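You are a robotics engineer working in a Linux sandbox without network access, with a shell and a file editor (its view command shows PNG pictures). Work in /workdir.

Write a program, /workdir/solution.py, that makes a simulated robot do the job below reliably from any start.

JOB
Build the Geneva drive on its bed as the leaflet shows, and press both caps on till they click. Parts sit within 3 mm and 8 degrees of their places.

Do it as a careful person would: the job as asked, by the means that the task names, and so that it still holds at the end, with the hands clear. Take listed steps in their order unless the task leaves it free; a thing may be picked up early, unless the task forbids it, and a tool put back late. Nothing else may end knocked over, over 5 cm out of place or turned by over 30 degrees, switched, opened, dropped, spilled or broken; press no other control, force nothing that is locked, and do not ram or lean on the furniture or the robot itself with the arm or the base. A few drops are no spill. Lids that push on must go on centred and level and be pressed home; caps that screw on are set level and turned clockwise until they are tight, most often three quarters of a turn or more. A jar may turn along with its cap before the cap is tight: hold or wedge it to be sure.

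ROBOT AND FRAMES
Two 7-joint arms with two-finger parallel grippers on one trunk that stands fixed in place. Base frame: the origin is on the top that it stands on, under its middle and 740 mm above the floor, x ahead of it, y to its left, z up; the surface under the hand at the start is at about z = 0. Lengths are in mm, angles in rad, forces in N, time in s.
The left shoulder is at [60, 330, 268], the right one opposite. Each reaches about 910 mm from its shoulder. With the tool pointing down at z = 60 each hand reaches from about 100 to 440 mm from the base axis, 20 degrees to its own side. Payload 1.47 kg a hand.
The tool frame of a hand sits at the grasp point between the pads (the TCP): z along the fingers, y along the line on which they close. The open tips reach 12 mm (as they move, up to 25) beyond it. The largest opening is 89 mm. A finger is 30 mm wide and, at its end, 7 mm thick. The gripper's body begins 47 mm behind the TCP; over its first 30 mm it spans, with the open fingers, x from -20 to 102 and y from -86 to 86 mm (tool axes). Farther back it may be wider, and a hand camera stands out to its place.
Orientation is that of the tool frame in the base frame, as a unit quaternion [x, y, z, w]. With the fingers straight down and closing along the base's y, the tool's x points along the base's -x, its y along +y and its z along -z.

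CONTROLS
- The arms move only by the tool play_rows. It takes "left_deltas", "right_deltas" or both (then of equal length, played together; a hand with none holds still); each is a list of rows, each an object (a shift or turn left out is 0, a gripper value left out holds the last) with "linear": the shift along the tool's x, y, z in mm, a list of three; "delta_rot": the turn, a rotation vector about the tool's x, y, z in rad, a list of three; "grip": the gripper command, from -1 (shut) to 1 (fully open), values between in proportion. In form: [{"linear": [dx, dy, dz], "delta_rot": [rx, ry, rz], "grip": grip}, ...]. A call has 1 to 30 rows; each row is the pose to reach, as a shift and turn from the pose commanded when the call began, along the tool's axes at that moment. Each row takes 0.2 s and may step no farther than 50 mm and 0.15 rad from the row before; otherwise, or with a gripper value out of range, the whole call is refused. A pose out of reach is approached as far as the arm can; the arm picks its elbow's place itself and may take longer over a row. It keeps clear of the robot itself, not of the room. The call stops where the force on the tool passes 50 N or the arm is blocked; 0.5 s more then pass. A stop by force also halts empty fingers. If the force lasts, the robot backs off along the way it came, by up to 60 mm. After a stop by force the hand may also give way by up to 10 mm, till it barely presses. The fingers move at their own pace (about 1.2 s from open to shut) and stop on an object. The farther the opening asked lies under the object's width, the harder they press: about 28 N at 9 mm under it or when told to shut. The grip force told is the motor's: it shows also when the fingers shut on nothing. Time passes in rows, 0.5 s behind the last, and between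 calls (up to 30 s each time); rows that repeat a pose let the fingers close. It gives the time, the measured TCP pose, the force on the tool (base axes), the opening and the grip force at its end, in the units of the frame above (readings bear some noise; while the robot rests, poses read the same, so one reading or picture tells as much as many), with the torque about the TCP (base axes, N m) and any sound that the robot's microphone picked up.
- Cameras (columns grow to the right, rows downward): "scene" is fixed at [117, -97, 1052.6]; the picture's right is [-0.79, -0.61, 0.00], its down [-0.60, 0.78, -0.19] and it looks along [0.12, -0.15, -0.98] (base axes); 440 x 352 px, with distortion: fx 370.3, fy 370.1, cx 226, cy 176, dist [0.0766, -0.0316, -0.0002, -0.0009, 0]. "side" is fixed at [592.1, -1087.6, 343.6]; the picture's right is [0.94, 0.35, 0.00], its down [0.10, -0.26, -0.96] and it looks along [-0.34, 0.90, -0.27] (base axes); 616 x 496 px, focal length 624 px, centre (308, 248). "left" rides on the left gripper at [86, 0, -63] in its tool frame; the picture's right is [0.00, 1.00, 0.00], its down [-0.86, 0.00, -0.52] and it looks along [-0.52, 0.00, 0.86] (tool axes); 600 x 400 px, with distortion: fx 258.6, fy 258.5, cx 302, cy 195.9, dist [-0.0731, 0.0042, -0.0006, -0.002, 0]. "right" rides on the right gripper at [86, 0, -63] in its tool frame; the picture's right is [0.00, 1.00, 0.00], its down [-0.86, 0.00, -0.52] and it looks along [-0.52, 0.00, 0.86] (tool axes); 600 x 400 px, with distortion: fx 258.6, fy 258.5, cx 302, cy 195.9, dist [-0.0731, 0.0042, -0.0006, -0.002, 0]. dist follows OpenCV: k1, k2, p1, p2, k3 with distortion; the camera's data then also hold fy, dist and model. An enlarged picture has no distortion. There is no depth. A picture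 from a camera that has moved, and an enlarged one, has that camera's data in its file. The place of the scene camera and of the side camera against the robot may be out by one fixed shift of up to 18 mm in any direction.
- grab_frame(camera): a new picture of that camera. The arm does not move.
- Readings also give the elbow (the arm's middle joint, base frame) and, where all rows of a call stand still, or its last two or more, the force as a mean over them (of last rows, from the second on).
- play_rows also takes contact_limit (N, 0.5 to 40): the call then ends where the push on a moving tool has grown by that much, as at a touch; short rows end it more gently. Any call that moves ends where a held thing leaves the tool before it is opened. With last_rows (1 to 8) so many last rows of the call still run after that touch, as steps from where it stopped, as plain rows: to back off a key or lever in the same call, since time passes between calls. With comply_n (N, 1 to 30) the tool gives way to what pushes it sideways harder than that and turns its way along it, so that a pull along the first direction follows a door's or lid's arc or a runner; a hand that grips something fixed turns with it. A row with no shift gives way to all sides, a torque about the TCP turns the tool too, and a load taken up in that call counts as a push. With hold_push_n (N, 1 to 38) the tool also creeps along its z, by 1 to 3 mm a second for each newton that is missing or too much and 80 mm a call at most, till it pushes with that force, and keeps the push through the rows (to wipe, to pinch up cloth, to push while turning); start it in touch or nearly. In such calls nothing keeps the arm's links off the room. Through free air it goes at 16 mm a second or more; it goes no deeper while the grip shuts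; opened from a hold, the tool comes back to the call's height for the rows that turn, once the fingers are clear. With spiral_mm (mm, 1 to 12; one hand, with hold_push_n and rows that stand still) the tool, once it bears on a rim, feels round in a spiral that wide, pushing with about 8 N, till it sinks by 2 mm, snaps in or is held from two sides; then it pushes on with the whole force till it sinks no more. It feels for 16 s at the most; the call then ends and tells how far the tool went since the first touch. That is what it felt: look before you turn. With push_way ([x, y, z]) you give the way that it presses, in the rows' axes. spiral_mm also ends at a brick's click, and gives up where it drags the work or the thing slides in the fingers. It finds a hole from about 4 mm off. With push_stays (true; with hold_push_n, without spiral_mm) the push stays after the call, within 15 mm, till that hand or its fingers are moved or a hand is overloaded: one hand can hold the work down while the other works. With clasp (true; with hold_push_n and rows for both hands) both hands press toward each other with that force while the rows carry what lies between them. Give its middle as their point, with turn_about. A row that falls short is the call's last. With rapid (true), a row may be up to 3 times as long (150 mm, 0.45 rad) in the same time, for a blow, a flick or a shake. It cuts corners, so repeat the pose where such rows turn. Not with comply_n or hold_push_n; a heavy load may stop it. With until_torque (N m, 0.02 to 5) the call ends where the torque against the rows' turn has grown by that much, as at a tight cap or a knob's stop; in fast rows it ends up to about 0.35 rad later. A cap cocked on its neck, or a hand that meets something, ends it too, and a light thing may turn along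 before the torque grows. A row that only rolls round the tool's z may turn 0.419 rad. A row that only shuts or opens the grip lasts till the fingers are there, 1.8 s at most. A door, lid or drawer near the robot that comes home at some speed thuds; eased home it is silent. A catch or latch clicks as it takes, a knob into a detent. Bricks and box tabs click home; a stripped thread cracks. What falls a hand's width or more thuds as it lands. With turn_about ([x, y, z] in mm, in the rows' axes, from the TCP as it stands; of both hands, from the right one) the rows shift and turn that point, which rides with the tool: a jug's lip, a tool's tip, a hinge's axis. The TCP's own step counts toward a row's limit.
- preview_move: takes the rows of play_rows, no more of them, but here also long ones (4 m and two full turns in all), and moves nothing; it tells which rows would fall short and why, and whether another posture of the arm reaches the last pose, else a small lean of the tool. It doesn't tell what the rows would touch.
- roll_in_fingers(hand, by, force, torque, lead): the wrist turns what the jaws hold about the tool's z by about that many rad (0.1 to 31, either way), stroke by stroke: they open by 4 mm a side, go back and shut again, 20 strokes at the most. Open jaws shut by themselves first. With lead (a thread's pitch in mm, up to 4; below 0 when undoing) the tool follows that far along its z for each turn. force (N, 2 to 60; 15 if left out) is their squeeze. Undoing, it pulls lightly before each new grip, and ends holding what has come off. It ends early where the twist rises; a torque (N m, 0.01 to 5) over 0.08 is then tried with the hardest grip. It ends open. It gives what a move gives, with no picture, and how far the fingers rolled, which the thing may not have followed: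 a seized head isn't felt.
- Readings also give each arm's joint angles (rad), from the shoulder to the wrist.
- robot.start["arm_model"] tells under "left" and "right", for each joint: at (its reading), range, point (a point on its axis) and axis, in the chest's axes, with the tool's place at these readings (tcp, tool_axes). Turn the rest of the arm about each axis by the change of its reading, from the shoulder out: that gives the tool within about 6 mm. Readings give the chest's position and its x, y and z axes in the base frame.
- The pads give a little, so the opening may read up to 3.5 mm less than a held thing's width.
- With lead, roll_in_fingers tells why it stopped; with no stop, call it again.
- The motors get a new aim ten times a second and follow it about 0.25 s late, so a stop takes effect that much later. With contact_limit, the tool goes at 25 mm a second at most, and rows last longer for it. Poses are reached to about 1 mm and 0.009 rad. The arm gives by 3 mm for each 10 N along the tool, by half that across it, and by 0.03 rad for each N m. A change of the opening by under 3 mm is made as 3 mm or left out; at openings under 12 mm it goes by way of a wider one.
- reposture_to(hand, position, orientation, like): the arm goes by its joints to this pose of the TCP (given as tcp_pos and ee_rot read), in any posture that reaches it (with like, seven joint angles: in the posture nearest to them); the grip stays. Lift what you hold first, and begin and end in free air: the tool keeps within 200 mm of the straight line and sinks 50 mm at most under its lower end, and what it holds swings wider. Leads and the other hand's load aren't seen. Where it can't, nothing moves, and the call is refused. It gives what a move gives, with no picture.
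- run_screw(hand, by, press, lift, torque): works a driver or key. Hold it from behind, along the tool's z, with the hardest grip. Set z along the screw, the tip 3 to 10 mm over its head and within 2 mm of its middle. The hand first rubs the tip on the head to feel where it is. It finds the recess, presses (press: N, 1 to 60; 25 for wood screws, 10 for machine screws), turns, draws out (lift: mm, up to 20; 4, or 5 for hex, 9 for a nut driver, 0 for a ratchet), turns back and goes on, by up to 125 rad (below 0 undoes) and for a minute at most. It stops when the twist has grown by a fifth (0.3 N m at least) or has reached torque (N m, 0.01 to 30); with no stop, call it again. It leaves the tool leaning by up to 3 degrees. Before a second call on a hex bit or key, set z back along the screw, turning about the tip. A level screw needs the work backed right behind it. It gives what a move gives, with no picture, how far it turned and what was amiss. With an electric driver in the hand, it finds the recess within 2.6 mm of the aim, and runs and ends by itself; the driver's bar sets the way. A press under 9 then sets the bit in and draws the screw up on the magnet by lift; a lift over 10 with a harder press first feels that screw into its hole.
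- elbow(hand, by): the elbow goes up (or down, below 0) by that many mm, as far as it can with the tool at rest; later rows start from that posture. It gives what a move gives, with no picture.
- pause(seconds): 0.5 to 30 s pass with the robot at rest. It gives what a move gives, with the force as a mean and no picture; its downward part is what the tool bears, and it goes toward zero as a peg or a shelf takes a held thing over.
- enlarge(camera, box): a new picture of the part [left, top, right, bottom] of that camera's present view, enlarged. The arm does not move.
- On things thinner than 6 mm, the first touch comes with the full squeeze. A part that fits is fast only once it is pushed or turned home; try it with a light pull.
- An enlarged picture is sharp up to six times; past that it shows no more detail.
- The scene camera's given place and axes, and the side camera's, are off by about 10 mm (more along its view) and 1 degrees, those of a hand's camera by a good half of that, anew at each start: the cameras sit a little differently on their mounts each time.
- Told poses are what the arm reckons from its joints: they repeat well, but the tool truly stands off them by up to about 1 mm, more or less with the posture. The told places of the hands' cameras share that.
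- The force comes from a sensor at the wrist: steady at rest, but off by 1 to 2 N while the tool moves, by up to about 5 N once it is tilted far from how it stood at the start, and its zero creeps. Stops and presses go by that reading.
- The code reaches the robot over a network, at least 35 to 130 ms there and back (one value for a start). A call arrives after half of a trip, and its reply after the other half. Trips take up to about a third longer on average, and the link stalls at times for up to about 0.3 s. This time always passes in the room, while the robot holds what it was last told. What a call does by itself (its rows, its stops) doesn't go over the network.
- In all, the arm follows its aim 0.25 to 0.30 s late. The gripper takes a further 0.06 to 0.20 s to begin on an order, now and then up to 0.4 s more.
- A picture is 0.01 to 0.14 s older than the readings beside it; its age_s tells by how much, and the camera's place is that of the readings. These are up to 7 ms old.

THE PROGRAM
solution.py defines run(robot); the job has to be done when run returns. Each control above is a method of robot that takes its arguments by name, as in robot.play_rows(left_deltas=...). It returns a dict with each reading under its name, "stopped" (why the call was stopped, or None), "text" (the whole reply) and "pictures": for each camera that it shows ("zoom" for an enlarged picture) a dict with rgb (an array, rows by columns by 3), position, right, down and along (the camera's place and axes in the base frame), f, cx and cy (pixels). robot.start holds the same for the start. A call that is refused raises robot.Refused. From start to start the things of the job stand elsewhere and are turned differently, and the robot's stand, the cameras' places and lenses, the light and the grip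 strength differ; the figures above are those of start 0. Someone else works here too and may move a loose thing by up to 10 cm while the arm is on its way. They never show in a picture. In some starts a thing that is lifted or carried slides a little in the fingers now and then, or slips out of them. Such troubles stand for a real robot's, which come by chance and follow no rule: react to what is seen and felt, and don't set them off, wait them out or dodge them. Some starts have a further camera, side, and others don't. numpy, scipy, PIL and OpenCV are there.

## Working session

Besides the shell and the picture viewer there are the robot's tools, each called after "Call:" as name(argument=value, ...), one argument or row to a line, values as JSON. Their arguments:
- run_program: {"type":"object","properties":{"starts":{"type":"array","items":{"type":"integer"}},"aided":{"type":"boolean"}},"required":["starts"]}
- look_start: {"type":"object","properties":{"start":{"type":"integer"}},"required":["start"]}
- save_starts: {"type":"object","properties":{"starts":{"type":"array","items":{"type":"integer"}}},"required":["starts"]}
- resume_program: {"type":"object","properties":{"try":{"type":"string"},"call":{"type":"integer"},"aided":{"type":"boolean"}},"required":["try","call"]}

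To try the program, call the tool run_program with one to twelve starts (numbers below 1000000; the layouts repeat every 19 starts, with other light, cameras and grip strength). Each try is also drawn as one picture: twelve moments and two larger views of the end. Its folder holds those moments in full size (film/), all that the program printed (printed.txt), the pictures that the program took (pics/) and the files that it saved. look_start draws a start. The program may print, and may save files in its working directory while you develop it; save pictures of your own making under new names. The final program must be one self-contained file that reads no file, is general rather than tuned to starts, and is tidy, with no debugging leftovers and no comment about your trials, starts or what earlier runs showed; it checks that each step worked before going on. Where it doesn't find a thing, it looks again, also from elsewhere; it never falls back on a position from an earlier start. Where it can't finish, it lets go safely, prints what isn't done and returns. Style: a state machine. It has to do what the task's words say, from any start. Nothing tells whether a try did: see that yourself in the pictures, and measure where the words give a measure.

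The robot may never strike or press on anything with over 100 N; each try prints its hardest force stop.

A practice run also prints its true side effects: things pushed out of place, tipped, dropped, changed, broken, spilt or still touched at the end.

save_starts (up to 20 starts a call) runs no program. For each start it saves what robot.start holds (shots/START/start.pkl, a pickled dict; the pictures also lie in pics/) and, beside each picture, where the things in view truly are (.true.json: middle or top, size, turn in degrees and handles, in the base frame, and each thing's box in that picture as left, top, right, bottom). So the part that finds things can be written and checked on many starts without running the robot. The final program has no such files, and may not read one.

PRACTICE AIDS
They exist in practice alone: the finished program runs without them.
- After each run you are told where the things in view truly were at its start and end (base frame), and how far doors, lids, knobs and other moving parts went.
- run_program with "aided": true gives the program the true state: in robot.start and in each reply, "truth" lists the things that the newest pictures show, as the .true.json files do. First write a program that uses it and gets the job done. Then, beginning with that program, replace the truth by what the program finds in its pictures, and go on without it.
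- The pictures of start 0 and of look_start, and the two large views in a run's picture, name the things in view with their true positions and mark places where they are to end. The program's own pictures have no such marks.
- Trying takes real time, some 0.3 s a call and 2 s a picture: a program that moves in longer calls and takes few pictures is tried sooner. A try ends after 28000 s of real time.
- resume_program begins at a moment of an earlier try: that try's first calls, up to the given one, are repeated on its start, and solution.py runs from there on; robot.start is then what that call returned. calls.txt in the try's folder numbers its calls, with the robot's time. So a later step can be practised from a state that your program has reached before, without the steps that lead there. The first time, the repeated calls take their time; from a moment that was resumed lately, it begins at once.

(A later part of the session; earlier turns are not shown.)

```bash
cd /workdir; cat > inv.py <<'E'
import pickle, json, glob, numpy as np
np.set_printoptions(precision=1, suppress=True, linewidth=200)
for s in range(19):
    st=pickle.load(open(f'shots/{s}/start.pkl','rb'))
    if s==0:
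        for k,v in st.items():
            if k=='pictures': print({c:{a:(b.shape if a=='rgb' else b) for a,b in p.items()} for c,p in v.items()})
            else: print(k,v)
    print('=====',s, list(st['pictures']), st['left_tcp_pos'], st['right_tcp_pos'], st['pictures']['scene']['position'])
    seen={}
    for f in glob.glob(f'shots/{s}/pics/*.true.json'):
        for t in json.load(open(f))['things']:
            seen[(t['name'],tuple(t['centre']))]=t
    for k in sorted(seen):
        t=seen[k]; print('  ',t['name'],t['centre'],t['size'],t['yaw'],t['tilt'],t['foot_top_z'], {a:b for a,b in t.items() if a not in ('name','centre','size','yaw','tilt','foot_top_z','box')} or '')
E
python3 inv.py
```

```text
stopped None
text clock: 0.0
left_tcp_pos: [458.6, -61.6, 232.1]
left_ee_rot: [0.0, 1.0, 0.0, 0.0]
left_ft_force: [0.0, 0.0, 0.0]
left_ft_torque: [0.0, 0.0, 0.0]
left_opening: 88.8
left_grip_force: 0.0
left_joint angles: [0.675, 0.298, 0.117, 1.651, -0.037, 1.194, -2.34]
left_elbow: [162.0, 239.9, 533.1]
right_tcp_pos: [413.0, -485.9, 345.1]
right_ee_rot: [0.0, 1.0, 0.0, -0.001]
right_ft_force: [0.0, 0.0, 0.0]
right_ft_torque: [0.0, 0.0, 0.0]
right_opening: 88.8
right_grip_force: 0.1
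right_joint angles: [-1.058, -0.37, 0.522, 2.018, 0.182, 1.45, 2.553]
right_elbow: [52.0, -261.9, 558.1]
chest position: [-0.1, -0.0, 268.0]
chest axes: [[1.0, -0.0002, 0.0], [0.0002, 1.0, 0.0], [0.0, 0.0, 1.0]]
clock 0.0
left_tcp_pos [458.6, -61.6, 232.1]
left_ee_rot [0.0, 1.0, 0.0, 0.0]
left_ft_force [0.0, 0.0, 0.0]
left_ft_torque [0.0, 0.0, 0.0]
left_opening 88.8
left_grip_force 0.0
left_joint angles [0.675, 0.298, 0.117, 1.651, -0.037, 1.194, -2.34]
left_elbow [162.0, 239.9, 533.1]
right_tcp_pos [413.0, -485.9, 345.1]
right_ee_rot [0.0, 1.0, 0.0, -0.001]
right_ft_force [0.0, 0.0, 0.0]
right_ft_torque [0.0, 0.0, 0.0]
right_opening 88.8
right_grip_force 0.1
right_joint angles [-1.058, -0.37, 0.522, 2.018, 0.182, 1.45, 2.553]
right_elbow [52.0, -261.9, 558.1]
chest position [-0.1, -0.0, 268.0]
chest axes [[1.0, -0.0002, 0.0], [0.0002, 1.0, 0.0], [0.0, 0.0, 1.0]]
{'scene': {'position': array([ 117. ,  -97. , 1052.6]), 'right': array([-0.8, -0.6,  0. ]), 'down': array([-0.6,  0.8, -0.2]), 'along': array([ 0.1, -0.2, -1. ]), 'f': 370.3, 'cx': 226.0, 'cy': 176.0, 'fy': 370.1, 'dist': array([ 0.1, -0. , -0. , -0. ,  0. ]), 'model': 'radial', 'age_s': 0.038, 'rgb': (352, 440, 3)}, 'right': {'position': array([ 327.1, -486.4,  408.2]), 'right': array([0., 1., 0.]), 'down': array([ 0.9, -0. ,  0.5]), 'along': array([ 0.5, -0. , -0.9]), 'f': 258.6, 'cx': 302.0, 'cy': 195.9, 'fy': 258.5, 'dist': array([-0.1,  0. , -0. , -0. ,  0. ]), 'model': 'radial', 'age_s': 0.022, 'rgb': (400, 600, 3)}, 'left': {'position': array([372.2, -62. , 295. ]), 'right': array([0., 1., 0.]), 'down': array([ 0.9, -0. ,  0.5]), 'along': array([ 0.5, -0. , -0.9]), 'f': 258.6, 'cx': 302.0, 'cy': 195.9, 'fy': 258.5, 'dist': array([-0.1,  0. , -0. , -0. ,  0. ]), 'model': 'radial', 'age_s': 0.039, 'rgb': (400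, 600, 3)}, 'side': {'position': array([  592.1, -1087.6,   343.6]), 'right': array([0.9, 0.4, 0. ]), 'down': array([ 0.1, -0.3, -1. ]), 'along': array([-0.3,  0.9, -0.3]), 'f': 623.7, 'cx': 308.0, 'cy': 248.0, 'age_s': 0.019, 'rgb': (496, 616, 3)}}
arm_model {'left': {'at': [0.67492, 0.2981, 0.11764, 1.65143, -0.03718, 1.19433, -2.34049], 'range': [[-3.05433, 3.05433], [-2.02458, 2.05949], [-3.05433, 3.05433], [-0.05236, 3.15905], [-3.05433, 3.05433], [-1.65806, 3.10669], [-3.05433, 3.05433]], 'point': [[60.0, 330.0, 0.0], [60.0, 330.0, 0.0], [127.2, 276.2, 280.1], [162.2, 240.3, 264.8], [405.8, -6.9, 210.9], [405.8, -6.9, 210.9], [458.7, -61.5, 113.9]], 'axis': [[0.0, 0.0, -1.0], [0.6248, 0.7808, 0.0], [-0.2293, 0.1835, -0.9559], [0.7082, 0.7052, -0.0345], [-0.6472, 0.6678, 0.3676], [0.7182, 0.6959, 0.0001], [-0.0001, -0.0001, 1.0]], 'slides': [False, False, False, False, False, False, False], 'tcp': [458.7, -61.5, -35.9], 'tool_axes': [[-1.0, 0.0001, -0.0001], [0.0001, 1.0, 0.0001], [0.0001, 0.0001, -1.0]]}, 'right': {'at': [-1.05819, -0.37036, 0.52255, 2.01812, 0.18204, 1.45072, 2.55429], 'range': [[-3.05433, 3.05433], [-2.02458, 2.05949], [-3.05433, 3.05433], [-0.05236, 3.15905], [-3.05433, 3.05433], [-1.65806, 3.10669], [-3.05433, 3.05433]], 'point': [[60.0, -330.0, 0.0], [60.0, -330.0, 0.0], [8.0, -237.6, 273.2], [51.6, -261.7, 289.6], [350.0, -443.6, 324.0], [350.0, -443.6, 324.0], [413.2, -485.8, 227.0]], 'axis': [[0.0, 0.0, 1.0], [0.8714, 0.4905, 0.0], [-0.1775, 0.3154, 0.9322], [0.527, 0.8305, -0.1806], [0.8261, -0.5504, -0.1205], [0.5544, 0.8323, -0.0009], [-0.0012, -0.0003, -1.0]], 'slides': [False, False, False, False, False, False, False], 'tcp': [413.0, -485.8, 77.2], 'tool_axes': [[-1.0, 0.0003, 0.0012], [0.0003, 1.0, -0.0003], [-0.0012, -0.0003, -1.0]]}}
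===== 0 ['scene', 'right', 'left', 'side'] [458.6, -61.6, 232.1] [413.0, -485.9, 345.1] [ 117.   -97.  1052.6]
   crank handle [103.0, -174.0, 20.0] [58.0, 32.0, 40.0] -180.0 0 [0.0, 40.0] 
   crank wheel [173.0, -5.0, 22.0] [88.0, 88.0, 43.0] -137.0 0 [0.0, 43.0] 
   dial pointer [339.0, 2.0, 33.0] [49.0, 12.0, 51.0] -29.0 0 [8.0, 59.0] 
   drive bed [322.0, -333.0, 38.0] [212.0, 130.0, 76.0] -125.0 0 [0.0, 76.0] 
   index dial [454.0, -214.0, 5.0] [50.0, 50.0, 10.0] 61.0 0 [0.0, 10.0] 
   leaflet [588.0, 12.0, 133.0] [420.0, 193.0, 265.0] -46.0 0 [0.0, 265.0] 
   pin roller [291.0, -170.0, 5.0] [12.0, 12.0, 10.0] 36.0 0 [0.0, 10.0] 
   pointer block [337.0, 3.0, 11.0] [90.0, 50.0, 22.0] -29.0 0 [0.0, 22.0] 
   post cap [454.0, -599.0, 8.0] [20.0, 20.0, 15.0] -78.0 0 [0.0, 15.0] 
   post cap [541.0, -214.0, 8.0] [20.0, 20.0, 15.0] -89.0 0 [0.0, 15.0] 
   short collar [166.0, 140.0, 4.0] [26.0, 26.0, 8.0] 165.0 0 [0.0, 8.0] 
   star wheel [564.0, -427.0, 17.0] [114.0, 121.0, 34.0] -37.0 0 [0.0, 34.0] 
   tall collar [447.0, -77.0, 9.0] [26.0, 26.0, 17.0] -101.0 0 [0.0, 17.0] 
===== 1 ['scene', 'right', 'left', 'side'] [462.5, -19.0, 288.6] [413.6, -489.6, 293.5] [ 231.9 -188.8 1022.4]
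   crank handle [307.0, -226.0, 20.0] [58.0, 32.0, 40.0] -29.0 0 [0.0, 40.0] 
   crank wheel [280.0, -97.0, 22.0] [88.0, 88.0, 43.0] 94.0 0 [0.0, 43.0] 
   dial pointer [326.0, 17.0, 34.0] [49.0, 12.0, 51.0] -40.0 0 [8.0, 59.0] 
   drive bed [369.0, -357.0, 38.0] [212.0, 130.0, 76.0] 49.0 0 [0.0, 76.0] 
   index dial [404.0, -557.0, 5.0] [50.0, 50.0, 10.0] -57.0 0 [0.0, 10.0] 
   leaflet [534.0, 46.0, 133.0] [420.0, 193.0, 265.0] -48.0 0 [0.0, 265.0] 
   pin roller [224.0, -314.0, 5.0] [12.0, 12.0, 10.0] 168.0 0 [0.0, 10.0] 
   pointer block [325.0, 18.0, 11.0] [90.0, 50.0, 22.0] -40.0 0 [0.0, 22.0] 
   post cap [444.0, -458.0, 8.0] [20.0, 20.0, 15.0] -12.0 0 [0.0, 15.0] 
   post cap [504.0, -475.0, 8.0] [20.0, 20.0, 15.0] 97.0 0 [0.0, 15.0] 
   short collar [56.0, -104.0, 4.0] [26.0, 26.0, 8.0] 52.0 0 [0.0, 8.0] 
   star wheel [620.0, -368.0, 17.0] [114.0, 121.0, 34.0] 125.0 0 [0.0, 34.0] 
   tall collar [559.0, -546.0, 9.0] [26.0, 26.0, 17.0] -110.0 0 [0.0, 17.0] 
===== 2 ['scene', 'right', 'left', 'side'] [387.8, -53.9, 291.5] [369.7, -523.3, 312.4] [ 599.5 -246.4 1433.3]
   crank handle [166.0, -90.0, 20.0] [58.0, 32.0, 40.0] 28.0 0 [0.0, 40.0] 
   crank wheel [124.0, 183.0, 22.0] [88.0, 88.0, 43.0] 121.0 0 [0.0, 43.0] 
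   dial pointer [434.0, -41.0, 34.0] [49.0, 12.0, 51.0] -22.0 0 [8.0, 59.0] 
   drive bed [330.0, -248.0, 38.0] [212.0, 130.0, 76.0] 129.0 0 [0.0, 76.0] 
   index dial [581.0, -175.0, 5.0] [50.0, 50.0, 10.0] -44.0 0 [0.0, 10.0] 
   leaflet [567.0, 63.0, 133.0] [420.0, 193.0, 265.0] -47.0 0 [0.0, 265.0] 
   pin roller [223.0, -104.0, 5.0] [12.0, 12.0, 10.0] 69.0 0 [0.0, 10.0] 
   pointer block [433.0, -40.0, 11.0] [90.0, 50.0, 22.0] -22.0 0 [0.0, 22.0] 
   post cap [385.0, -438.0, 8.0] [20.0, 20.0, 15.0] 22.0 0 [0.0, 15.0] 
   post cap [521.0, -437.0, 8.0] [20.0, 20.0, 15.0] -168.0 0 [0.0, 15.0] 
   short collar [158.0, -332.0, 4.0] [26.0, 26.0, 8.0] -101.0 0 [0.0, 8.0] 
   star wheel [594.0, -340.0, 17.0] [114.0, 121.0, 34.0] -160.0 0 [0.0, 34.0] 
   tall collar [540.0, -550.0, 9.0] [26.0, 26.0, 17.0] 115.0 0 [0.0, 17.0] 
===== 3 ['scene', 'right', 'left', 'side'] [462.4, -13.6, 257.1] [304.6, -390.3, 263.7] [ 433.1 -345.4  999.7]
   crank handle [191.0, -234.0, 20.0] [58.0, 32.0, 40.0] -23.0 0 [0.0, 40.0] 
   crank wheel [100.0, -154.0, 22.0] [88.0, 88.0, 43.0] -145.0 0 [0.0, 43.0] 
   dial pointer [356.0, -3.0, 33.0] [49.0, 12.0, 51.0] -30.0 0 [8.0, 59.0] 
   drive bed [357.0, -209.0, 38.0] [212.0, 130.0, 76.0] -45.0 0 [0.0, 76.0] 
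   index dial [254.0, -18.0, 5.0] [50.0, 50.0, 10.0] -128.0 0 [0.0, 10.0] 
   leaflet [584.0, 12.0, 133.0] [420.0, 193.0, 265.0] -40.0 0 [0.0, 265.0] 
   pin roller [92.0, 124.0, 5.0] [12.0, 12.0, 10.0] -66.0 0 [0.0, 10.0] 
   pointer block [355.0, -2.0, 11.0] [90.0, 50.0, 22.0] -30.0 0 [0.0, 22.0] 
   post cap [411.0, -91.0, 8.0] [20.0, 20.0, 15.0] -1.0 0 [0.0, 15.0] 
   post cap [415.0, -537.0, 8.0] [20.0, 20.0, 15.0] 176.0 0 [0.0, 15.0] 
   short collar [238.0, 141.0, 4.0] [26.0, 26.0, 8.0] 98.0 0 [0.0, 8.0] 
   star wheel [530.0, -321.0, 17.0] [114.0, 121.0, 34.0] -45.0 0 [0.0, 34.0] 
   tall collar [237.0, -307.0, 9.0] [26.0, 26.0, 17.0] -94.0 0 [0.0, 17.0] 
===== 4 ['scene', 'right', 'left', 'side'] [420.4, 193.9, 263.7] [375.1, -111.6, 315.3] [ 779.3 -236.9 1064.8]
   crank handle [371.0, -133.0, 20.0] [58.0, 32.0, 40.0] -131.0 0 [0.0, 40.0] 
   crank wheel [71.0, 138.0, 22.0] [88.0, 88.0, 43.0] 38.0 0 [0.0, 43.0] 
   dial pointer [371.0, 167.0, 34.0] [49.0, 12.0, 51.0] 17.0 0 [8.0, 59.0] 
   drive bed [389.0, 35.0, 38.0] [212.0, 130.0, 76.0] 3.0 0 [0.0, 76.0] 
   index dial [557.0, 87.0, 5.0] [50.0, 50.0, 10.0] 159.0 0 [0.0, 10.0] 
   leaflet [572.0, 329.0, 133.0] [420.0, 193.0, 265.0] 0.0 0 [0.0, 265.0] 
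   pin roller [226.0, 135.0, 5.0] [12.0, 12.0, 10.0] -139.0 0 [0.0, 10.0] 
   pointer block [370.0, 166.0, 11.0] [90.0, 50.0, 22.0] 17.0 0 [0.0, 22.0] 
   post cap [675.0, -99.0, 8.0] [20.0, 20.0, 15.0] -154.0 0 [0.0, 15.0] 
   post cap [691.0, 54.0, 8.0] [20.0, 20.0, 15.0] 132.0 0 [0.0, 15.0] 
   short collar [712.0, -32.0, 4.0] [26.0, 26.0, 8.0] 43.0 0 [0.0, 8.0] 
   star wheel [811.0, 16.0, 17.0] [114.0, 121.0, 34.0] 88.0 0 [0.0, 34.0] 
   tall collar [591.0, -142.0, 9.0] [26.0, 26.0, 17.0] 58.0 0 [0.0, 17.0] 
===== 5 ['scene', 'right', 'left', 'side'] [456.6, -75.2, 264.2] [359.6, -536.8, 337.9] [  -0.2 -210.6 1054.1]
   crank handle [125.0, 17.0, 20.0] [58.0, 32.0, 40.0] 62.0 0 [0.0, 40.0] 
   crank wheel [185.0, 142.0, 22.0] [88.0, 88.0, 43.0] 68.0 0 [0.0, 43.0] 
   dial pointer [271.0, 53.0, 34.0] [49.0, 12.0, 51.0] -59.0 0 [8.0, 59.0] 
   drive bed [355.0, -192.0, 38.0] [212.0, 130.0, 76.0] -38.0 0 [0.0, 76.0] 
   index dial [413.0, -425.0, 5.0] [50.0, 50.0, 10.0] 171.0 0 [0.0, 10.0] 
   leaflet [551.0, 66.0, 133.0] [420.0, 193.0, 265.0] -43.0 0 [0.0, 265.0] 
   pin roller [196.0, -121.0, 5.0] [12.0, 12.0, 10.0] 161.0 0 [0.0, 10.0] 
   pointer block [271.0, 55.0, 11.0] [90.0, 50.0, 22.0] -59.0 0 [0.0, 22.0] 
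   post cap [216.0, -236.0, 8.0] [20.0, 20.0, 15.0] 35.0 0 [0.0, 15.0] 
   post cap [529.0, -363.0, 8.0] [20.0, 20.0, 15.0] 3.0 0 [0.0, 15.0] 
   short collar [132.0, -224.0, 4.0] [26.0, 26.0, 8.0] 40.0 0 [0.0, 8.0] 
   star wheel [590.0, -249.0, 17.0] [114.0, 121.0, 34.0] 139.0 0 [0.0, 34.0] 
   tall collar [491.0, -535.0, 9.0] [26.0, 26.0, 17.0] -8.0 0 [0.0, 17.0] 
===== 6 ['scene', 'right', 'left', 'side'] [462.1, 10.9, 292.9] [443.8, -478.6, 298.2] [ 355.6 -146.1 1018. ]
   crank handle [102.0, -110.0, 20.0] [58.0, 32.0, 40.0] 147.0 0 [0.0, 40.0] 
   crank wheel [176.0, 81.0, 22.0] [88.0, 88.0, 43.0] -144.0 0 [0.0, 43.0] 
   dial pointer [318.0, -16.0, 34.0] [49.0, 12.0, 51.0] -40.0 0 [8.0, 59.0] 
   drive bed [244.0, -219.0, 38.0] [212.0, 130.0, 76.0] -134.0 0 [0.0, 76.0] 
   index dial [332.0, -428.0, 5.0] [50.0, 50.0, 10.0] 52.0 0 [0.0, 10.0] 
   leaflet [592.0, 1.0, 133.0] [420.0, 193.0, 265.0] -47.0 0 [0.0, 265.0] 
   pin roller [253.0, -62.0, 5.0] [12.0, 12.0, 10.0] 45.0 0 [0.0, 10.0] 
   pointer block [317.0, -15.0, 11.0] [90.0, 50.0, 22.0] -40.0 0 [0.0, 22.0] 
   post cap [455.0, -527.0, 8.0] [20.0, 20.0, 15.0] 133.0 0 [0.0, 15.0] 
   post cap [458.0, -93.0, 8.0] [20.0, 20.0, 15.0] 44.0 0 [0.0, 15.0] 
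   short collar [407.0, -116.0, 4.0] [26.0, 26.0, 8.0] 63.0 0 [0.0, 8.0] 
   star wheel [508.0, -319.0, 17.0] [114.0, 121.0, 34.0] 52.0 0 [0.0, 34.0] 
   tall collar [369.0, -81.0, 9.0] [26.0, 26.0, 17.0] 114.0 0 [0.0, 17.0] 
===== 7 ['scene', 'right', 'left', 'side'] [371.5, 123.1, 350.1] [345.4, -184.6, 359.2] [ 884.5 -557.3 1338.6]
   crank handle [478.0, -307.0, 20.0] [58.0, 32.0, 40.0] -41.0 0 [0.0, 40.0] 
   crank wheel [228.0, -1.0, 22.0] [88.0, 88.0, 43.0] -63.0 0 [0.0, 43.0] 
   dial pointer [358.0, 82.0, 34.0] [49.0, 12.0, 51.0] 1.0 0 [8.0, 59.0] 
   drive bed [488.0, -67.0, 38.0] [212.0, 130.0, 76.0] 91.0 0 [0.0, 76.0] 
   index dial [699.0, -88.0, 5.0] [50.0, 50.0, 10.0] -49.0 0 [0.0, 10.0] 
   leaflet [571.0, 258.0, 133.0] [420.0, 193.0, 265.0] -2.0 0 [0.0, 265.0] 
   pin roller [363.0, -144.0, 5.0] [12.0, 12.0, 10.0] -53.0 0 [0.0, 10.0] 
   pointer block [356.0, 82.0, 11.0] [90.0, 50.0, 22.0] 1.0 0 [0.0, 22.0] 
   post cap [597.0, -89.0, 8.0] [20.0, 20.0, 15.0] -56.0 0 [0.0, 15.0] 
   post cap [822.0, -249.0, 8.0] [20.0, 20.0, 15.0] -103.0 0 [0.0, 15.0] 
   short collar [620.0, 89.0, 4.0] [26.0, 26.0, 8.0] -168.0 0 [0.0, 8.0] 
   star wheel [858.0, 10.0, 17.0] [114.0, 121.0, 34.0] -21.0 0 [0.0, 34.0] 
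   tall collar [704.0, 49.0, 9.0] [26.0, 26.0, 17.0] -107.0 0 [0.0, 17.0] 
===== 8 ['scene', 'right', 'left', 'side'] [417.0, 200.9, 265.7] [363.5, -145.0, 335.7] [ 742.  -333.7  995.6]
   crank handle [458.0, -199.0, 20.0] [58.0, 32.0, 40.0] -88.0 0 [0.0, 40.0] 
   crank wheel [220.0, 83.0, 22.0] [88.0, 88.0, 43.0] -155.0 0 [0.0, 43.0] 
   dial pointer [379.0, 144.0, 33.0] [49.0, 12.0, 51.0] 13.0 0 [8.0, 59.0] 
   drive bed [500.0, 5.0, 38.0] [212.0, 130.0, 76.0] 0.0 0 [0.0, 76.0] 
   index dial [528.0, 147.0, 5.0] [50.0, 50.0, 10.0] 85.0 0 [0.0, 10.0] 
   leaflet [596.0, 324.0, 133.0] [420.0, 193.0, 265.0] 7.0 0 [0.0, 265.0] 
   pin roller [290.0, -54.0, 5.0] [12.0, 12.0, 10.0] -105.0 0 [0.0, 10.0] 
   pointer block [378.0, 144.0, 11.0] [90.0, 50.0, 22.0] 13.0 0 [0.0, 22.0] 
   post cap [456.0, -117.0, 8.0] [20.0, 20.0, 15.0] -11.0 0 [0.0, 15.0] 
   post cap [685.0, 103.0, 8.0] [20.0, 20.0, 15.0] -164.0 0 [0.0, 15.0] 
   short collar [316.0, -248.0, 4.0] [26.0, 26.0, 8.0] -34.0 0 [0.0, 8.0] 
   star wheel [797.0, -120.0, 17.0] [114.0, 121.0, 34.0] -169.0 0 [0.0, 34.0] 
   tall collar [611.0, -129.0, 9.0] [26.0, 26.0, 17.0] -39.0 0 [0.0, 17.0] 
===== 9 ['scene', 'right', 'left', 'side'] [462.0, -31.4, 296.9] [434.8, -471.1, 271.1] [ 573.7 -181.4 1016.5]
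   crank handle [90.0, 115.0, 20.0] [58.0, 32.0, 40.0] 73.0 0 [0.0, 40.0] 
   crank wheel [144.0, -83.0, 22.0] [88.0, 88.0, 43.0] 101.0 0 [0.0, 43.0] 
   dial pointer [270.0, 20.0, 34.0] [49.0, 12.0, 51.0] -33.0 0 [8.0, 59.0] 
   drive bed [395.0, -155.0, 38.0] [212.0, 130.0, 76.0] 38.0 0 [0.0, 76.0] 
   index dial [513.0, -370.0, 5.0] [50.0, 50.0, 10.0] 47.0 0 [0.0, 10.0] 
   leaflet [523.0, 46.0, 133.0] [420.0, 193.0, 265.0] -46.0 0 [0.0, 265.0] 
   pin roller [232.0, -226.0, 5.0] [12.0, 12.0, 10.0] -89.0 0 [0.0, 10.0] 
   pointer block [269.0, 21.0, 11.0] [90.0, 50.0, 22.0] -33.0 0 [0.0, 22.0] 
   post cap [433.0, -352.0, 8.0] [20.0, 20.0, 15.0] -154.0 0 [0.0, 15.0] 
   post cap [607.0, -483.0, 8.0] [20.0, 20.0, 15.0] -145.0 0 [0.0, 15.0] 
   short collar [260.0, -127.0, 4.0] [26.0, 26.0, 8.0] 120.0 0 [0.0, 8.0] 
   star wheel [308.0, -394.0, 17.0] [114.0, 121.0, 34.0] 65.0 0 [0.0, 34.0] 
   tall collar [597.0, -317.0, 9.0] [26.0, 26.0, 17.0] 60.0 0 [0.0, 17.0] 
===== 10 ['scene', 'right', 'left', 'side'] [408.4, 217.5, 314.6] [438.5, -148.0, 263.4] [281.5 218.8 996. ]
   crank handle [518.0, -35.0, 20.0] [58.0, 32.0, 40.0] -93.0 0 [0.0, 40.0] 
   crank wheel [670.0, 187.0, 22.0] [88.0, 88.0, 43.0] 83.0 0 [0.0, 43.0] 
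   dial pointer [638.0, -63.0, 34.0] [49.0, 12.0, 51.0] -167.0 0 [8.0, 59.0] 
   drive bed [435.0, 172.0, 38.0] [212.0, 130.0, 76.0] 70.0 0 [0.0, 76.0] 
   index dial [408.0, -60.0, 5.0] [50.0, 50.0, 10.0] 109.0 0 [0.0, 10.0] 
   leaflet [564.0, -280.0, 133.0] [420.0, 193.0, 265.0] -179.0 0 [0.0, 265.0] 
   pin roller [740.0, 43.0, 5.0] [12.0, 12.0, 10.0] -39.0 0 [0.0, 10.0] 
   pointer block [640.0, -62.0, 11.0] [90.0, 50.0, 22.0] -167.0 0 [0.0, 22.0] 
   post cap [223.0, 113.0, 8.0] [20.0, 20.0, 15.0] -10.0 0 [0.0, 15.0] 
   post cap [435.0, 2.0, 8.0] [20.0, 20.0, 15.0] -62.0 0 [0.0, 15.0] 
   short collar [600.0, 7.0, 4.0] [26.0, 26.0, 8.0] -119.0 0 [0.0, 8.0] 
   star wheel [226.0, 17.0, 17.0] [114.0, 121.0, 34.0] 175.0 0 [0.0, 34.0] 
   tall collar [275.0, 165.0, 9.0] [26.0, 26.0, 17.0] -76.0 0 [0.0, 17.0] 
===== 11 ['scene', 'right', 'left', 'side'] [360.3, 155.3, 343.9] [365.3, -141.5, 331.6] [ 570.4 -373.6  962.3]
   crank handle [370.0, -32.0, 20.0] [58.0, 32.0, 40.0] 142.0 0 [0.0, 40.0] 
   crank wheel [271.0, 122.0, 22.0] [88.0, 88.0, 43.0] 167.0 0 [0.0, 43.0] 
   dial pointer [410.0, 107.0, 34.0] [49.0, 12.0, 51.0] 29.0 0 [8.0, 59.0] 
   drive bed [583.0, 37.0, 38.0] [212.0, 130.0, 76.0] 90.0 0 [0.0, 76.0] 
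   index dial [491.0, -125.0, 5.0] [50.0, 50.0, 10.0] 153.0 0 [0.0, 10.0] 
   leaflet [612.0, 282.0, 133.0] [420.0, 193.0, 265.0] -5.0 0 [0.0, 265.0] 
   pin roller [169.0, -94.0, 5.0] [12.0, 12.0, 10.0] 60.0 0 [0.0, 10.0] 
   pointer block [409.0, 106.0, 11.0] [90.0, 50.0, 22.0] 29.0 0 [0.0, 22.0] 
   post cap [474.0, -16.0, 8.0] [20.0, 20.0, 15.0] -66.0 0 [0.0, 15.0] 
   post cap [736.0, -154.0, 8.0] [20.0, 20.0, 15.0] -3.0 0 [0.0, 15.0] 
   short collar [423.0, -135.0, 4.0] [26.0, 26.0, 8.0] 56.0 0 [0.0, 8.0] 
   star wheel [848.0, -32.0, 17.0] [114.0, 121.0, 34.0] -142.0 0 [0.0, 34.0] 
   tall collar [726.0, 30.0, 9.0] [26.0, 26.0, 17.0] 136.0 0 [0.0, 17.0] 
===== 12 ['scene', 'right', 'left', 'side'] [462.9, -7.2, 316.8] [384.6, -529.4, 361.6] [157.2 -97.3 992.2]
   crank handle [405.0, -72.0, 20.0] [58.0, 32.0, 40.0] 123.0 0 [0.0, 40.0] 
   crank wheel [166.0, 35.0, 22.0] [88.0, 88.0, 43.0] 25.0 0 [0.0, 43.0] 
   dial pointer [292.0, -28.0, 33.0] [49.0, 12.0, 51.0] -65.0 0 [8.0, 59.0] 
   drive bed [348.0, -275.0, 38.0] [212.0, 130.0, 76.0] -39.0 0 [0.0, 76.0] 
   index dial [381.0, -541.0, 5.0] [50.0, 50.0, 10.0] 132.0 0 [0.0, 10.0] 
   leaflet [552.0, -7.0, 133.0] [420.0, 193.0, 265.0] -46.0 0 [0.0, 265.0] 
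   pin roller [86.0, -215.0, 5.0] [12.0, 12.0, 10.0] -117.0 0 [0.0, 10.0] 
   pointer block [291.0, -26.0, 11.0] [90.0, 50.0, 22.0] -65.0 0 [0.0, 22.0] 
   post cap [235.0, -431.0, 8.0] [20.0, 20.0, 15.0] 42.0 0 [0.0, 15.0] 
   post cap [251.0, -379.0, 8.0] [20.0, 20.0, 15.0] -178.0 0 [0.0, 15.0] 
   short collar [177.0, -125.0, 4.0] [26.0, 26.0, 8.0] 12.0 0 [0.0, 8.0] 
   star wheel [585.0, -396.0, 17.0] [114.0, 121.0, 34.0] 166.0 0 [0.0, 34.0] 
   tall collar [438.0, -172.0, 9.0] [26.0, 26.0, 17.0] -60.0 0 [0.0, 17.0] 
===== 13 ['scene', 'right', 'left', 'side'] [389.9, -36.9, 295.3] [445.0, -461.3, 254.1] [253.8 -47.4 928.7]
   crank handle [139.0, -98.0, 20.0] [58.0, 32.0, 40.0] 143.0 0 [0.0, 40.0] 
   crank wheel [202.0, -347.0, 22.0] [88.0, 88.0, 43.0] 51.0 0 [0.0, 43.0] 
   dial pointer [156.0, 10.0, 34.0] [49.0, 12.0, 51.0] -36.0 0 [8.0, 59.0] 
   drive bed [316.0, -228.0, 38.0] [212.0, 130.0, 76.0] -44.0 0 [0.0, 76.0] 
   index dial [521.0, -199.0, 5.0] [50.0, 50.0, 10.0] 125.0 0 [0.0, 10.0] 
   leaflet [517.0, 13.0, 133.0] [420.0, 193.0, 265.0] -44.0 0 [0.0, 265.0] 
   pin roller [245.0, -73.0, 5.0] [12.0, 12.0, 10.0] 177.0 0 [0.0, 10.0] 
   pointer block [154.0, 11.0, 11.0] [90.0, 50.0, 22.0] -36.0 0 [0.0, 22.0] 
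   post cap [443.0, -131.0, 8.0] [20.0, 20.0, 15.0] 95.0 0 [0.0, 15.0] 
   post cap [459.0, -448.0, 8.0] [20.0, 20.0, 15.0] -37.0 0 [0.0, 15.0] 
   short collar [353.0, -77.0, 4.0] [26.0, 26.0, 8.0] 91.0 0 [0.0, 8.0] 
   star wheel [484.0, -329.0, 17.0] [114.0, 121.0, 34.0] -33.0 0 [0.0, 34.0] 
   tall collar [408.0, -411.0, 9.0] [26.0, 26.0, 17.0] -27.0 0 [0.0, 17.0] 
===== 14 ['scene', 'right', 'left', 'side'] [389.4, -43.5, 294.6] [665.3, -330.2, 216.1] [ 162.4 -272.6 1039.1]
   crank handle [111.0, -17.0, 20.0] [58.0, 32.0, 40.0] 168.0 0 [0.0, 40.0] 
   crank wheel [-40.0, -214.0, 22.0] [88.0, 88.0, 43.0] -51.0 0 [0.0, 43.0] 
   dial pointer [212.0, 60.0, 33.0] [49.0, 12.0, 51.0] -65.0 0 [8.0, 59.0] 
   drive bed [330.0, -370.0, 38.0] [212.0, 130.0, 76.0] 120.0 0 [0.0, 76.0] 
   index dial [409.0, -45.0, 5.0] [50.0, 50.0, 10.0] 119.0 0 [0.0, 10.0] 
   leaflet [518.0, 98.0, 133.0] [420.0, 193.0, 265.0] -48.0 0 [0.0, 265.0] 
   pin roller [326.0, -20.0, 5.0] [12.0, 12.0, 10.0] 95.0 0 [0.0, 10.0] 
   pointer block [212.0, 61.0, 11.0] [90.0, 50.0, 22.0] -65.0 0 [0.0, 22.0] 
   post cap [261.0, -166.0, 8.0] [20.0, 20.0, 15.0] -128.0 0 [0.0, 15.0] 
   post cap [478.0, -449.0, 8.0] [20.0, 20.0, 15.0] 127.0 0 [0.0, 15.0] 
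   short collar [266.0, 134.0, 4.0] [26.0, 26.0, 8.0] -169.0 0 [0.0, 8.0] 
   star wheel [505.0, -270.0, 17.0] [114.0, 121.0, 34.0] -52.0 0 [0.0, 34.0] 
   tall collar [561.0, -151.0, 9.0] [26.0, 26.0, 17.0] 132.0 0 [0.0, 17.0] 
===== 15 ['scene', 'right', 'left', 'side'] [381.2, 86.6, 317.9] [430.4, -296.8, 274.9] [ 551.5 -375.4 1047.2]
   crank handle [32.0, -90.0, 20.0] [58.0, 32.0, 40.0] 22.0 0 [0.0, 40.0] 
   crank wheel [63.0, 146.0, 22.0] [88.0, 88.0, 43.0] -60.0 0 [0.0, 43.0] 
   dial pointer [192.0, 145.0, 34.0] [49.0, 12.0, 51.0] -19.0 0 [8.0, 59.0] 
   drive bed [418.0, -176.0, 38.0] [212.0, 130.0, 76.0] 141.0 0 [0.0, 76.0] 
   index dial [338.0, 75.0, 5.0] [50.0, 50.0, 10.0] 89.0 0 [0.0, 10.0] 
   leaflet [374.0, 351.0, 133.0] [420.0, 193.0, 265.0] 1.0 0 [0.0, 265.0] 
   pin roller [250.0, -23.0, 5.0] [12.0, 12.0, 10.0] -119.0 0 [0.0, 10.0] 
   pointer block [191.0, 146.0, 11.0] [90.0, 50.0, 22.0] -19.0 0 [0.0, 22.0] 
   post cap [760.0, 50.0, 8.0] [20.0, 20.0, 15.0] -96.0 0 [0.0, 15.0] 
   post cap [764.0, -146.0, 8.0] [20.0, 20.0, 15.0] 61.0 0 [0.0, 15.0] 
   short collar [213.0, -67.0, 4.0] [26.0, 26.0, 8.0] 154.0 0 [0.0, 8.0] 
   star wheel [630.0, -97.0, 17.0] [114.0, 121.0, 34.0] -106.0 0 [0.0, 34.0] 
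   tall collar [653.0, 98.0, 9.0] [26.0, 26.0, 17.0] 89.0 0 [0.0, 17.0] 
===== 16 ['scene', 'right', 'left', 'side'] [357.6, 158.4, 357.0] [363.4, -147.2, 341.2] [ 626.3 -197.1 1037.4]
   crank handle [366.0, -238.0, 20.0] [58.0, 32.0, 40.0] 164.0 0 [0.0, 40.0] 
   crank wheel [177.0, -31.0, 22.0] [88.0, 88.0, 43.0] 80.0 0 [0.0, 43.0] 
   dial pointer [393.0, 152.0, 34.0] [49.0, 12.0, 51.0] -7.0 0 [8.0, 59.0] 
   drive bed [498.0, -33.0, 38.0] [212.0, 130.0, 76.0] 9.0 0 [0.0, 76.0] 
   index dial [555.0, 118.0, 5.0] [50.0, 50.0, 10.0] -87.0 0 [0.0, 10.0] 
   leaflet [531.0, 342.0, 133.0] [420.0, 193.0, 265.0] 3.0 0 [0.0, 265.0] 
   pin roller [198.0, 72.0, 5.0] [12.0, 12.0, 10.0] -31.0 0 [0.0, 10.0] 
   pointer block [392.0, 152.0, 11.0] [90.0, 50.0, 22.0] -7.0 0 [0.0, 22.0] 
   post cap [614.0, -156.0, 8.0] [20.0, 20.0, 15.0] -103.0 0 [0.0, 15.0] 
   post cap [726.0, -146.0, 8.0] [20.0, 20.0, 15.0] 72.0 0 [0.0, 15.0] 
   short collar [460.0, -201.0, 4.0] [26.0, 26.0, 8.0] -126.0 0 [0.0, 8.0] 
   star wheel [742.0, -30.0, 17.0] [114.0, 121.0, 34.0] -99.0 0 [0.0, 34.0] 
   tall collar [486.0, 177.0, 9.0] [26.0, 26.0, 17.0] 162.0 0 [0.0, 17.0] 
===== 17 ['scene', 'right', 'left', 'side'] [369.5, 130.1, 312.0] [429.0, -173.4, 304.7] [ 574.  -248.6 1075.8]
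   crank handle [190.0, 163.0, 20.0] [58.0, 32.0, 40.0] -97.0 0 [0.0, 40.0] 
   crank wheel [253.0, 54.0, 22.0] [88.0, 88.0, 43.0] -107.0 0 [0.0, 43.0] 
   dial pointer [380.0, 134.0, 34.0] [49.0, 12.0, 51.0] 4.0 0 [8.0, 59.0] 
   drive bed [494.0, -196.0, 38.0] [212.0, 130.0, 76.0] -11.0 0 [0.0, 76.0] 
   index dial [535.0, -1.0, 5.0] [50.0, 50.0, 10.0] 55.0 0 [0.0, 10.0] 
   leaflet [605.0, 324.0, 133.0] [420.0, 193.0, 265.0] 4.0 0 [0.0, 265.0] 
   pin roller [350.0, 61.0, 5.0] [12.0, 12.0, 10.0] 32.0 0 [0.0, 10.0] 
   pointer block [378.0, 134.0, 11.0] [90.0, 50.0, 22.0] 4.0 0 [0.0, 22.0] 
   post cap [562.0, 155.0, 8.0] [20.0, 20.0, 15.0] -174.0 0 [0.0, 15.0] 
   post cap [693.0, -144.0, 8.0] [20.0, 20.0, 15.0] 128.0 0 [0.0, 15.0] 
   short collar [435.0, 21.0, 4.0] [26.0, 26.0, 8.0] 84.0 0 [0.0, 8.0] 
   star wheel [810.0, 41.0, 17.0] [114.0, 121.0, 34.0] 92.0 0 [0.0, 34.0] 
   tall collar [455.0, 159.0, 9.0] [26.0, 26.0, 17.0] -11.0 0 [0.0, 17.0] 
===== 18 ['scene', 'right', 'left', 'side'] [380.1, 93.5, 349.7] [347.8, -180.0, 338.3] [ 659.3 -216.3  982.7]
   crank handle [364.0, -244.0, 20.0] [58.0, 32.0, 40.0] 88.0 0 [0.0, 40.0] 
   crank wheel [175.0, 34.0, 22.0] [88.0, 88.0, 43.0] 60.0 0 [0.0, 43.0] 
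   dial pointer [328.0, 181.0, 34.0] [49.0, 12.0, 51.0] -21.0 0 [8.0, 59.0] 
   drive bed [400.0, 5.0, 38.0] [212.0, 130.0, 76.0] 0.0 0 [0.0, 76.0] 
   index dial [423.0, 195.0, 5.0] [50.0, 50.0, 10.0] 94.0 0 [0.0, 10.0] 
   leaflet [433.0, 346.0, 133.0] [420.0, 193.0, 265.0] -2.0 0 [0.0, 265.0] 
   pin roller [346.0, -94.0, 5.0] [12.0, 12.0, 10.0] 175.0 0 [0.0, 10.0] 
   pointer block [327.0, 181.0, 11.0] [90.0, 50.0, 22.0] -21.0 0 [0.0, 22.0] 
   post cap [581.0, -81.0, 8.0] [20.0, 20.0, 15.0] 78.0 0 [0.0, 15.0] 
   post cap [696.0, -31.0, 8.0] [20.0, 20.0, 15.0] -65.0 0 [0.0, 15.0] 
   short collar [423.0, 104.0, 4.0] [26.0, 26.0, 8.0] 113.0 0 [0.0, 8.0] 
   star wheel [602.0, 111.0, 17.0] [114.0, 121.0, 34.0] 100.0 0 [0.0, 34.0] 
   tall collar [388.0, -164.0, 9.0] [26.0, 26.0, 17.0] 96.0 0 [0.0, 17.0] 
```

```bash
cd /workdir; mkdir -p v; cat > mont.py <<'E'
import pickle, numpy as np, cv2
def mont(ims, cols, w, h):
    rows=(len(ims)+cols-1)//cols
    M=np.zeros((rows*h,cols*w,3),np.uint8)
    for i,im in enumerate(ims):
        s=min(w/im.shape[1],h/im.shape[0])
        im=cv2.resize(im,None,fx=s,fy=s,interpolation=cv2.INTER_AREA if s<1 else cv2.INTER_CUBIC)[:h,:w]
        M[(i//cols)*h:(i//cols)*h+im.shape[0],(i%cols)*w:(i%cols)*w+im.shape[1]]=im
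    return M
if __name__=='__main__':
  for cam,w,h,cols in (('scene',440,352,4),('side',440,352,4)):
    for part,rg in (('a',range(0,10)),('b',range(10,19))):
        ims=[]
        for s in rg:
            st=pickle.load(open(f'shots/{s}/start.pkl','rb'))
            im=np.ascontiguousarray(st['pictures'][cam]['rgb'][:,:,::-1]); cv2.putText(im,str(s),(5,25),0,0.9,(0,255,255),2); ims.append(im)
        cv2.imwrite(f'v/{cam}_{part}.png',mont(ims,cols,w,h))
E
python3 mont.py
cat > solution.py <<'E'
import numpy as np, pickle
def run(robot):
    for box in ([400,90,616,320],[470,100,616,210],[420,170,570,290],[220,230,410,350],[430,330,560,410],[200,205,340,290],[345,210,460,310]):
        r=robot.enlarge(camera='side',box=box)
        print(r['text'], {k:(v if k!='rgb' else v.shape) for k,v in r['pictures']['zoom'].items()})
    for box in ([200,40,600,400],[380,40,600,190],[210,140,430,290],[380,130,600,280]):
        r=robot.enlarge(camera='left',box=box)
        print(r['text'], {k:(v if k!='rgb' else v.shape) for k,v in r['pictures']['zoom'].items()})
    print(robot.start.get('truth'))
    print([a for a in dir(robot) if not a.startswith('_')])
E
```

```text
(no output)
```

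Call:
run_program(
  starts=[0],
  aided=true,
)

```text
start 0: the program ran to its end; ended at 1 s after 11 calls; force stops 0; side effects: none; picture: runs/002_start0/film.png
truly, at the start (base frame, mm): drive bed middle [322.0, -333.0, 38.0], turned -125.0 degrees; short collar middle [166.0, 140.0, 4.0], turned 165.0 degrees; tall collar middle [447.0, -77.0, 9.0], turned -101.0 degrees; crank wheel middle [173.0, -5.0, 22.0], turned -137.0 degrees; pin roller middle [291.0, -170.0, 5.0], turned 36.0 degrees; star wheel middle [564.0, -427.0, 17.0], turned -37.0 degrees; crank handle middle [103.0, -174.0, 20.0], turned -180.0 degrees; index dial middle [454.0, -214.0, 5.0], turned 61.0 degrees; dial pointer middle [339.0, 2.0, 33.0], turned -29.0 degrees; post cap middle [541.0, -214.0, 8.0], turned -89.0 degrees; post cap middle [454.0, -599.0, 8.0], turned -78.0 degrees; leaflet middle [588.0, 12.0, 133.0], turned -46.0 degrees; pointer block middle [337.0, 3.0, 11.0], turned -29.0 degrees
truly, at the end (base frame, mm): drive bed middle [322.0, -333.0, 38.0], turned -125.0 degrees; short collar middle [166.0, 140.0, 4.0], turned 165.0 degrees; tall collar middle [447.0, -77.0, 9.0], turned -101.0 degrees; crank wheel middle [173.0, -5.0, 22.0], turned -137.0 degrees; pin roller middle [291.0, -170.0, 5.0], turned 36.0 degrees; star wheel middle [564.0, -427.0, 17.0], turned -37.0 degrees; crank handle middle [103.0, -174.0, 20.0], turned -180.0 degrees; index dial middle [454.0, -214.0, 5.0], turned 61.0 degrees; dial pointer middle [339.0, 2.0, 33.0], turned -29.0 degrees; post cap middle [541.0, -214.0, 8.0], turned -89.0 degrees; post cap middle [454.0, -599.0, 8.0], turned -78.0 degrees; leaflet middle [588.0, 12.0, 133.0], turned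 -46.0 degrees; pointer block middle [337.0, 3.0, 11.0], turned -29.0 degrees
6, 'cx': -171.6, 'cy': 404.8, 'age_s': 0.044, 'rgb': (396, 600, 3)}
2.56 times; it has an f, cx and cy of its own {'position': array([372.2, -62. , 295.1]), 'right': array([ 7.e-04,  1.e+00, -0.e+00]), 'down': array([ 8.556e-01, -7.000e-04,  5.176e-01]), 'along': array([ 5.176e-01, -4.000e-04, -8.556e-01]), 'f': 662.6, 'cx': 250.3, 'cy': 146.5, 'age_s': 0.027, 'rgb': (396, 600, 3)}
2.27 times; it has an f, cx and cy of its own {'position': array([372.2, -62. , 295.1]), 'right': array([ 7.e-04,  1.e+00, -0.e+00]), 'down': array([ 8.556e-01, -7.000e-04,  5.176e-01]), 'along': array([ 5.176e-01, -4.000e-04, -8.556e-01]), 'f': 585.9, 'cx': -178.4, 'cy': 172.7, 'age_s': 0.033, 'rgb': (396, 600, 3)}
[{'name': 'drive bed', 'centre': [322.0, -333.0, 38.0], 'size': [212.0, 130.0, 76.0], 'yaw': -125.0, 'tilt': 0, 'foot_top_z': [0.0, 76.0]}, {'name': 'short collar', 'centre': [166.0, 140.0, 4.0], 'size': [26.0, 26.0, 8.0], 'yaw': 165.0, 'tilt': 0, 'foot_top_z': [0.0, 8.0]}, {'name': 'tall collar', 'centre': [447.0, -77.0, 9.0], 'size': [26.0, 26.0, 17.0], 'yaw': -101.0, 'tilt': 0, 'foot_top_z': [0.0, 17.0]}, {'name': 'crank wheel', 'centre': [173.0, -5.0, 22.0], 'size': [88.0, 88.0, 43.0], 'yaw': -137.0, 'tilt': 0, 'foot_top_z': [0.0, 43.0]}, {'name': 'pin roller', 'centre': [291.0, -170.0, 5.0], 'size': [12.0, 12.0, 10.0], 'yaw': 36.0, 'tilt': 0, 'foot_top_z': [0.0, 10.0]}, {'name': 'star wheel', 'centre': [564.0, -427.0, 17.0], 'size': [114.0, 121.0, 34.0], 'yaw': -37.0, 'tilt': 0, 'foot_top_z': [0.0, 34.0]}, {'name': 'crank handle', 'centre': [103.0, -174.0, 20.0], 'size': [58.0, 32.0, 40.0], 'yaw': -180.0, 'tilt': 0, 'foot_top_z': [0.0, 40.0]}, {'name': 'index dial', 'centre': [454.0, -214.0, 5.0], 'size':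 [50.0, 50.0, 10.0], 'yaw': 61.0, 'tilt': 0, 'foot_top_z': [0.0, 10.0]}, {'name': 'dial pointer', 'centre': [339.0, 2.0, 33.0], 'size': [49.0, 12.0, 51.0], 'yaw': -29.0, 'tilt': 0, 'foot_top_z': [8.0, 59.0]}, {'name': 'post cap', 'centre': [541.0, -214.0, 8.0], 'size': [20.0, 20.0, 15.0], 'yaw': -89.0, 'tilt': 0, 'foot_top_z': [0.0, 15.0]}, {'name': 'post cap', 'centre': [454.0, -599.0, 8.0], 'size': [20.0, 20.0, 15.0], 'yaw': -78.0, 'tilt': 0, 'foot_top_z': [0.0, 15.0]}, {'name': 'leaflet', 'centre': [588.0, 12.0, 133.0], 'size': [420.0, 193.0, 265.0], 'yaw': -46.0, 'tilt': 0, 'foot_top_z': [0.0, 265.0]}, {'name': 'pointer block', 'centre': [337.0, 3.0, 11.0], 'size': [90.0, 50.0, 22.0], 'yaw': -29.0, 'tilt': 0, 'foot_top_z': [0.0, 22.0]}]
['Refused', 'start']
```

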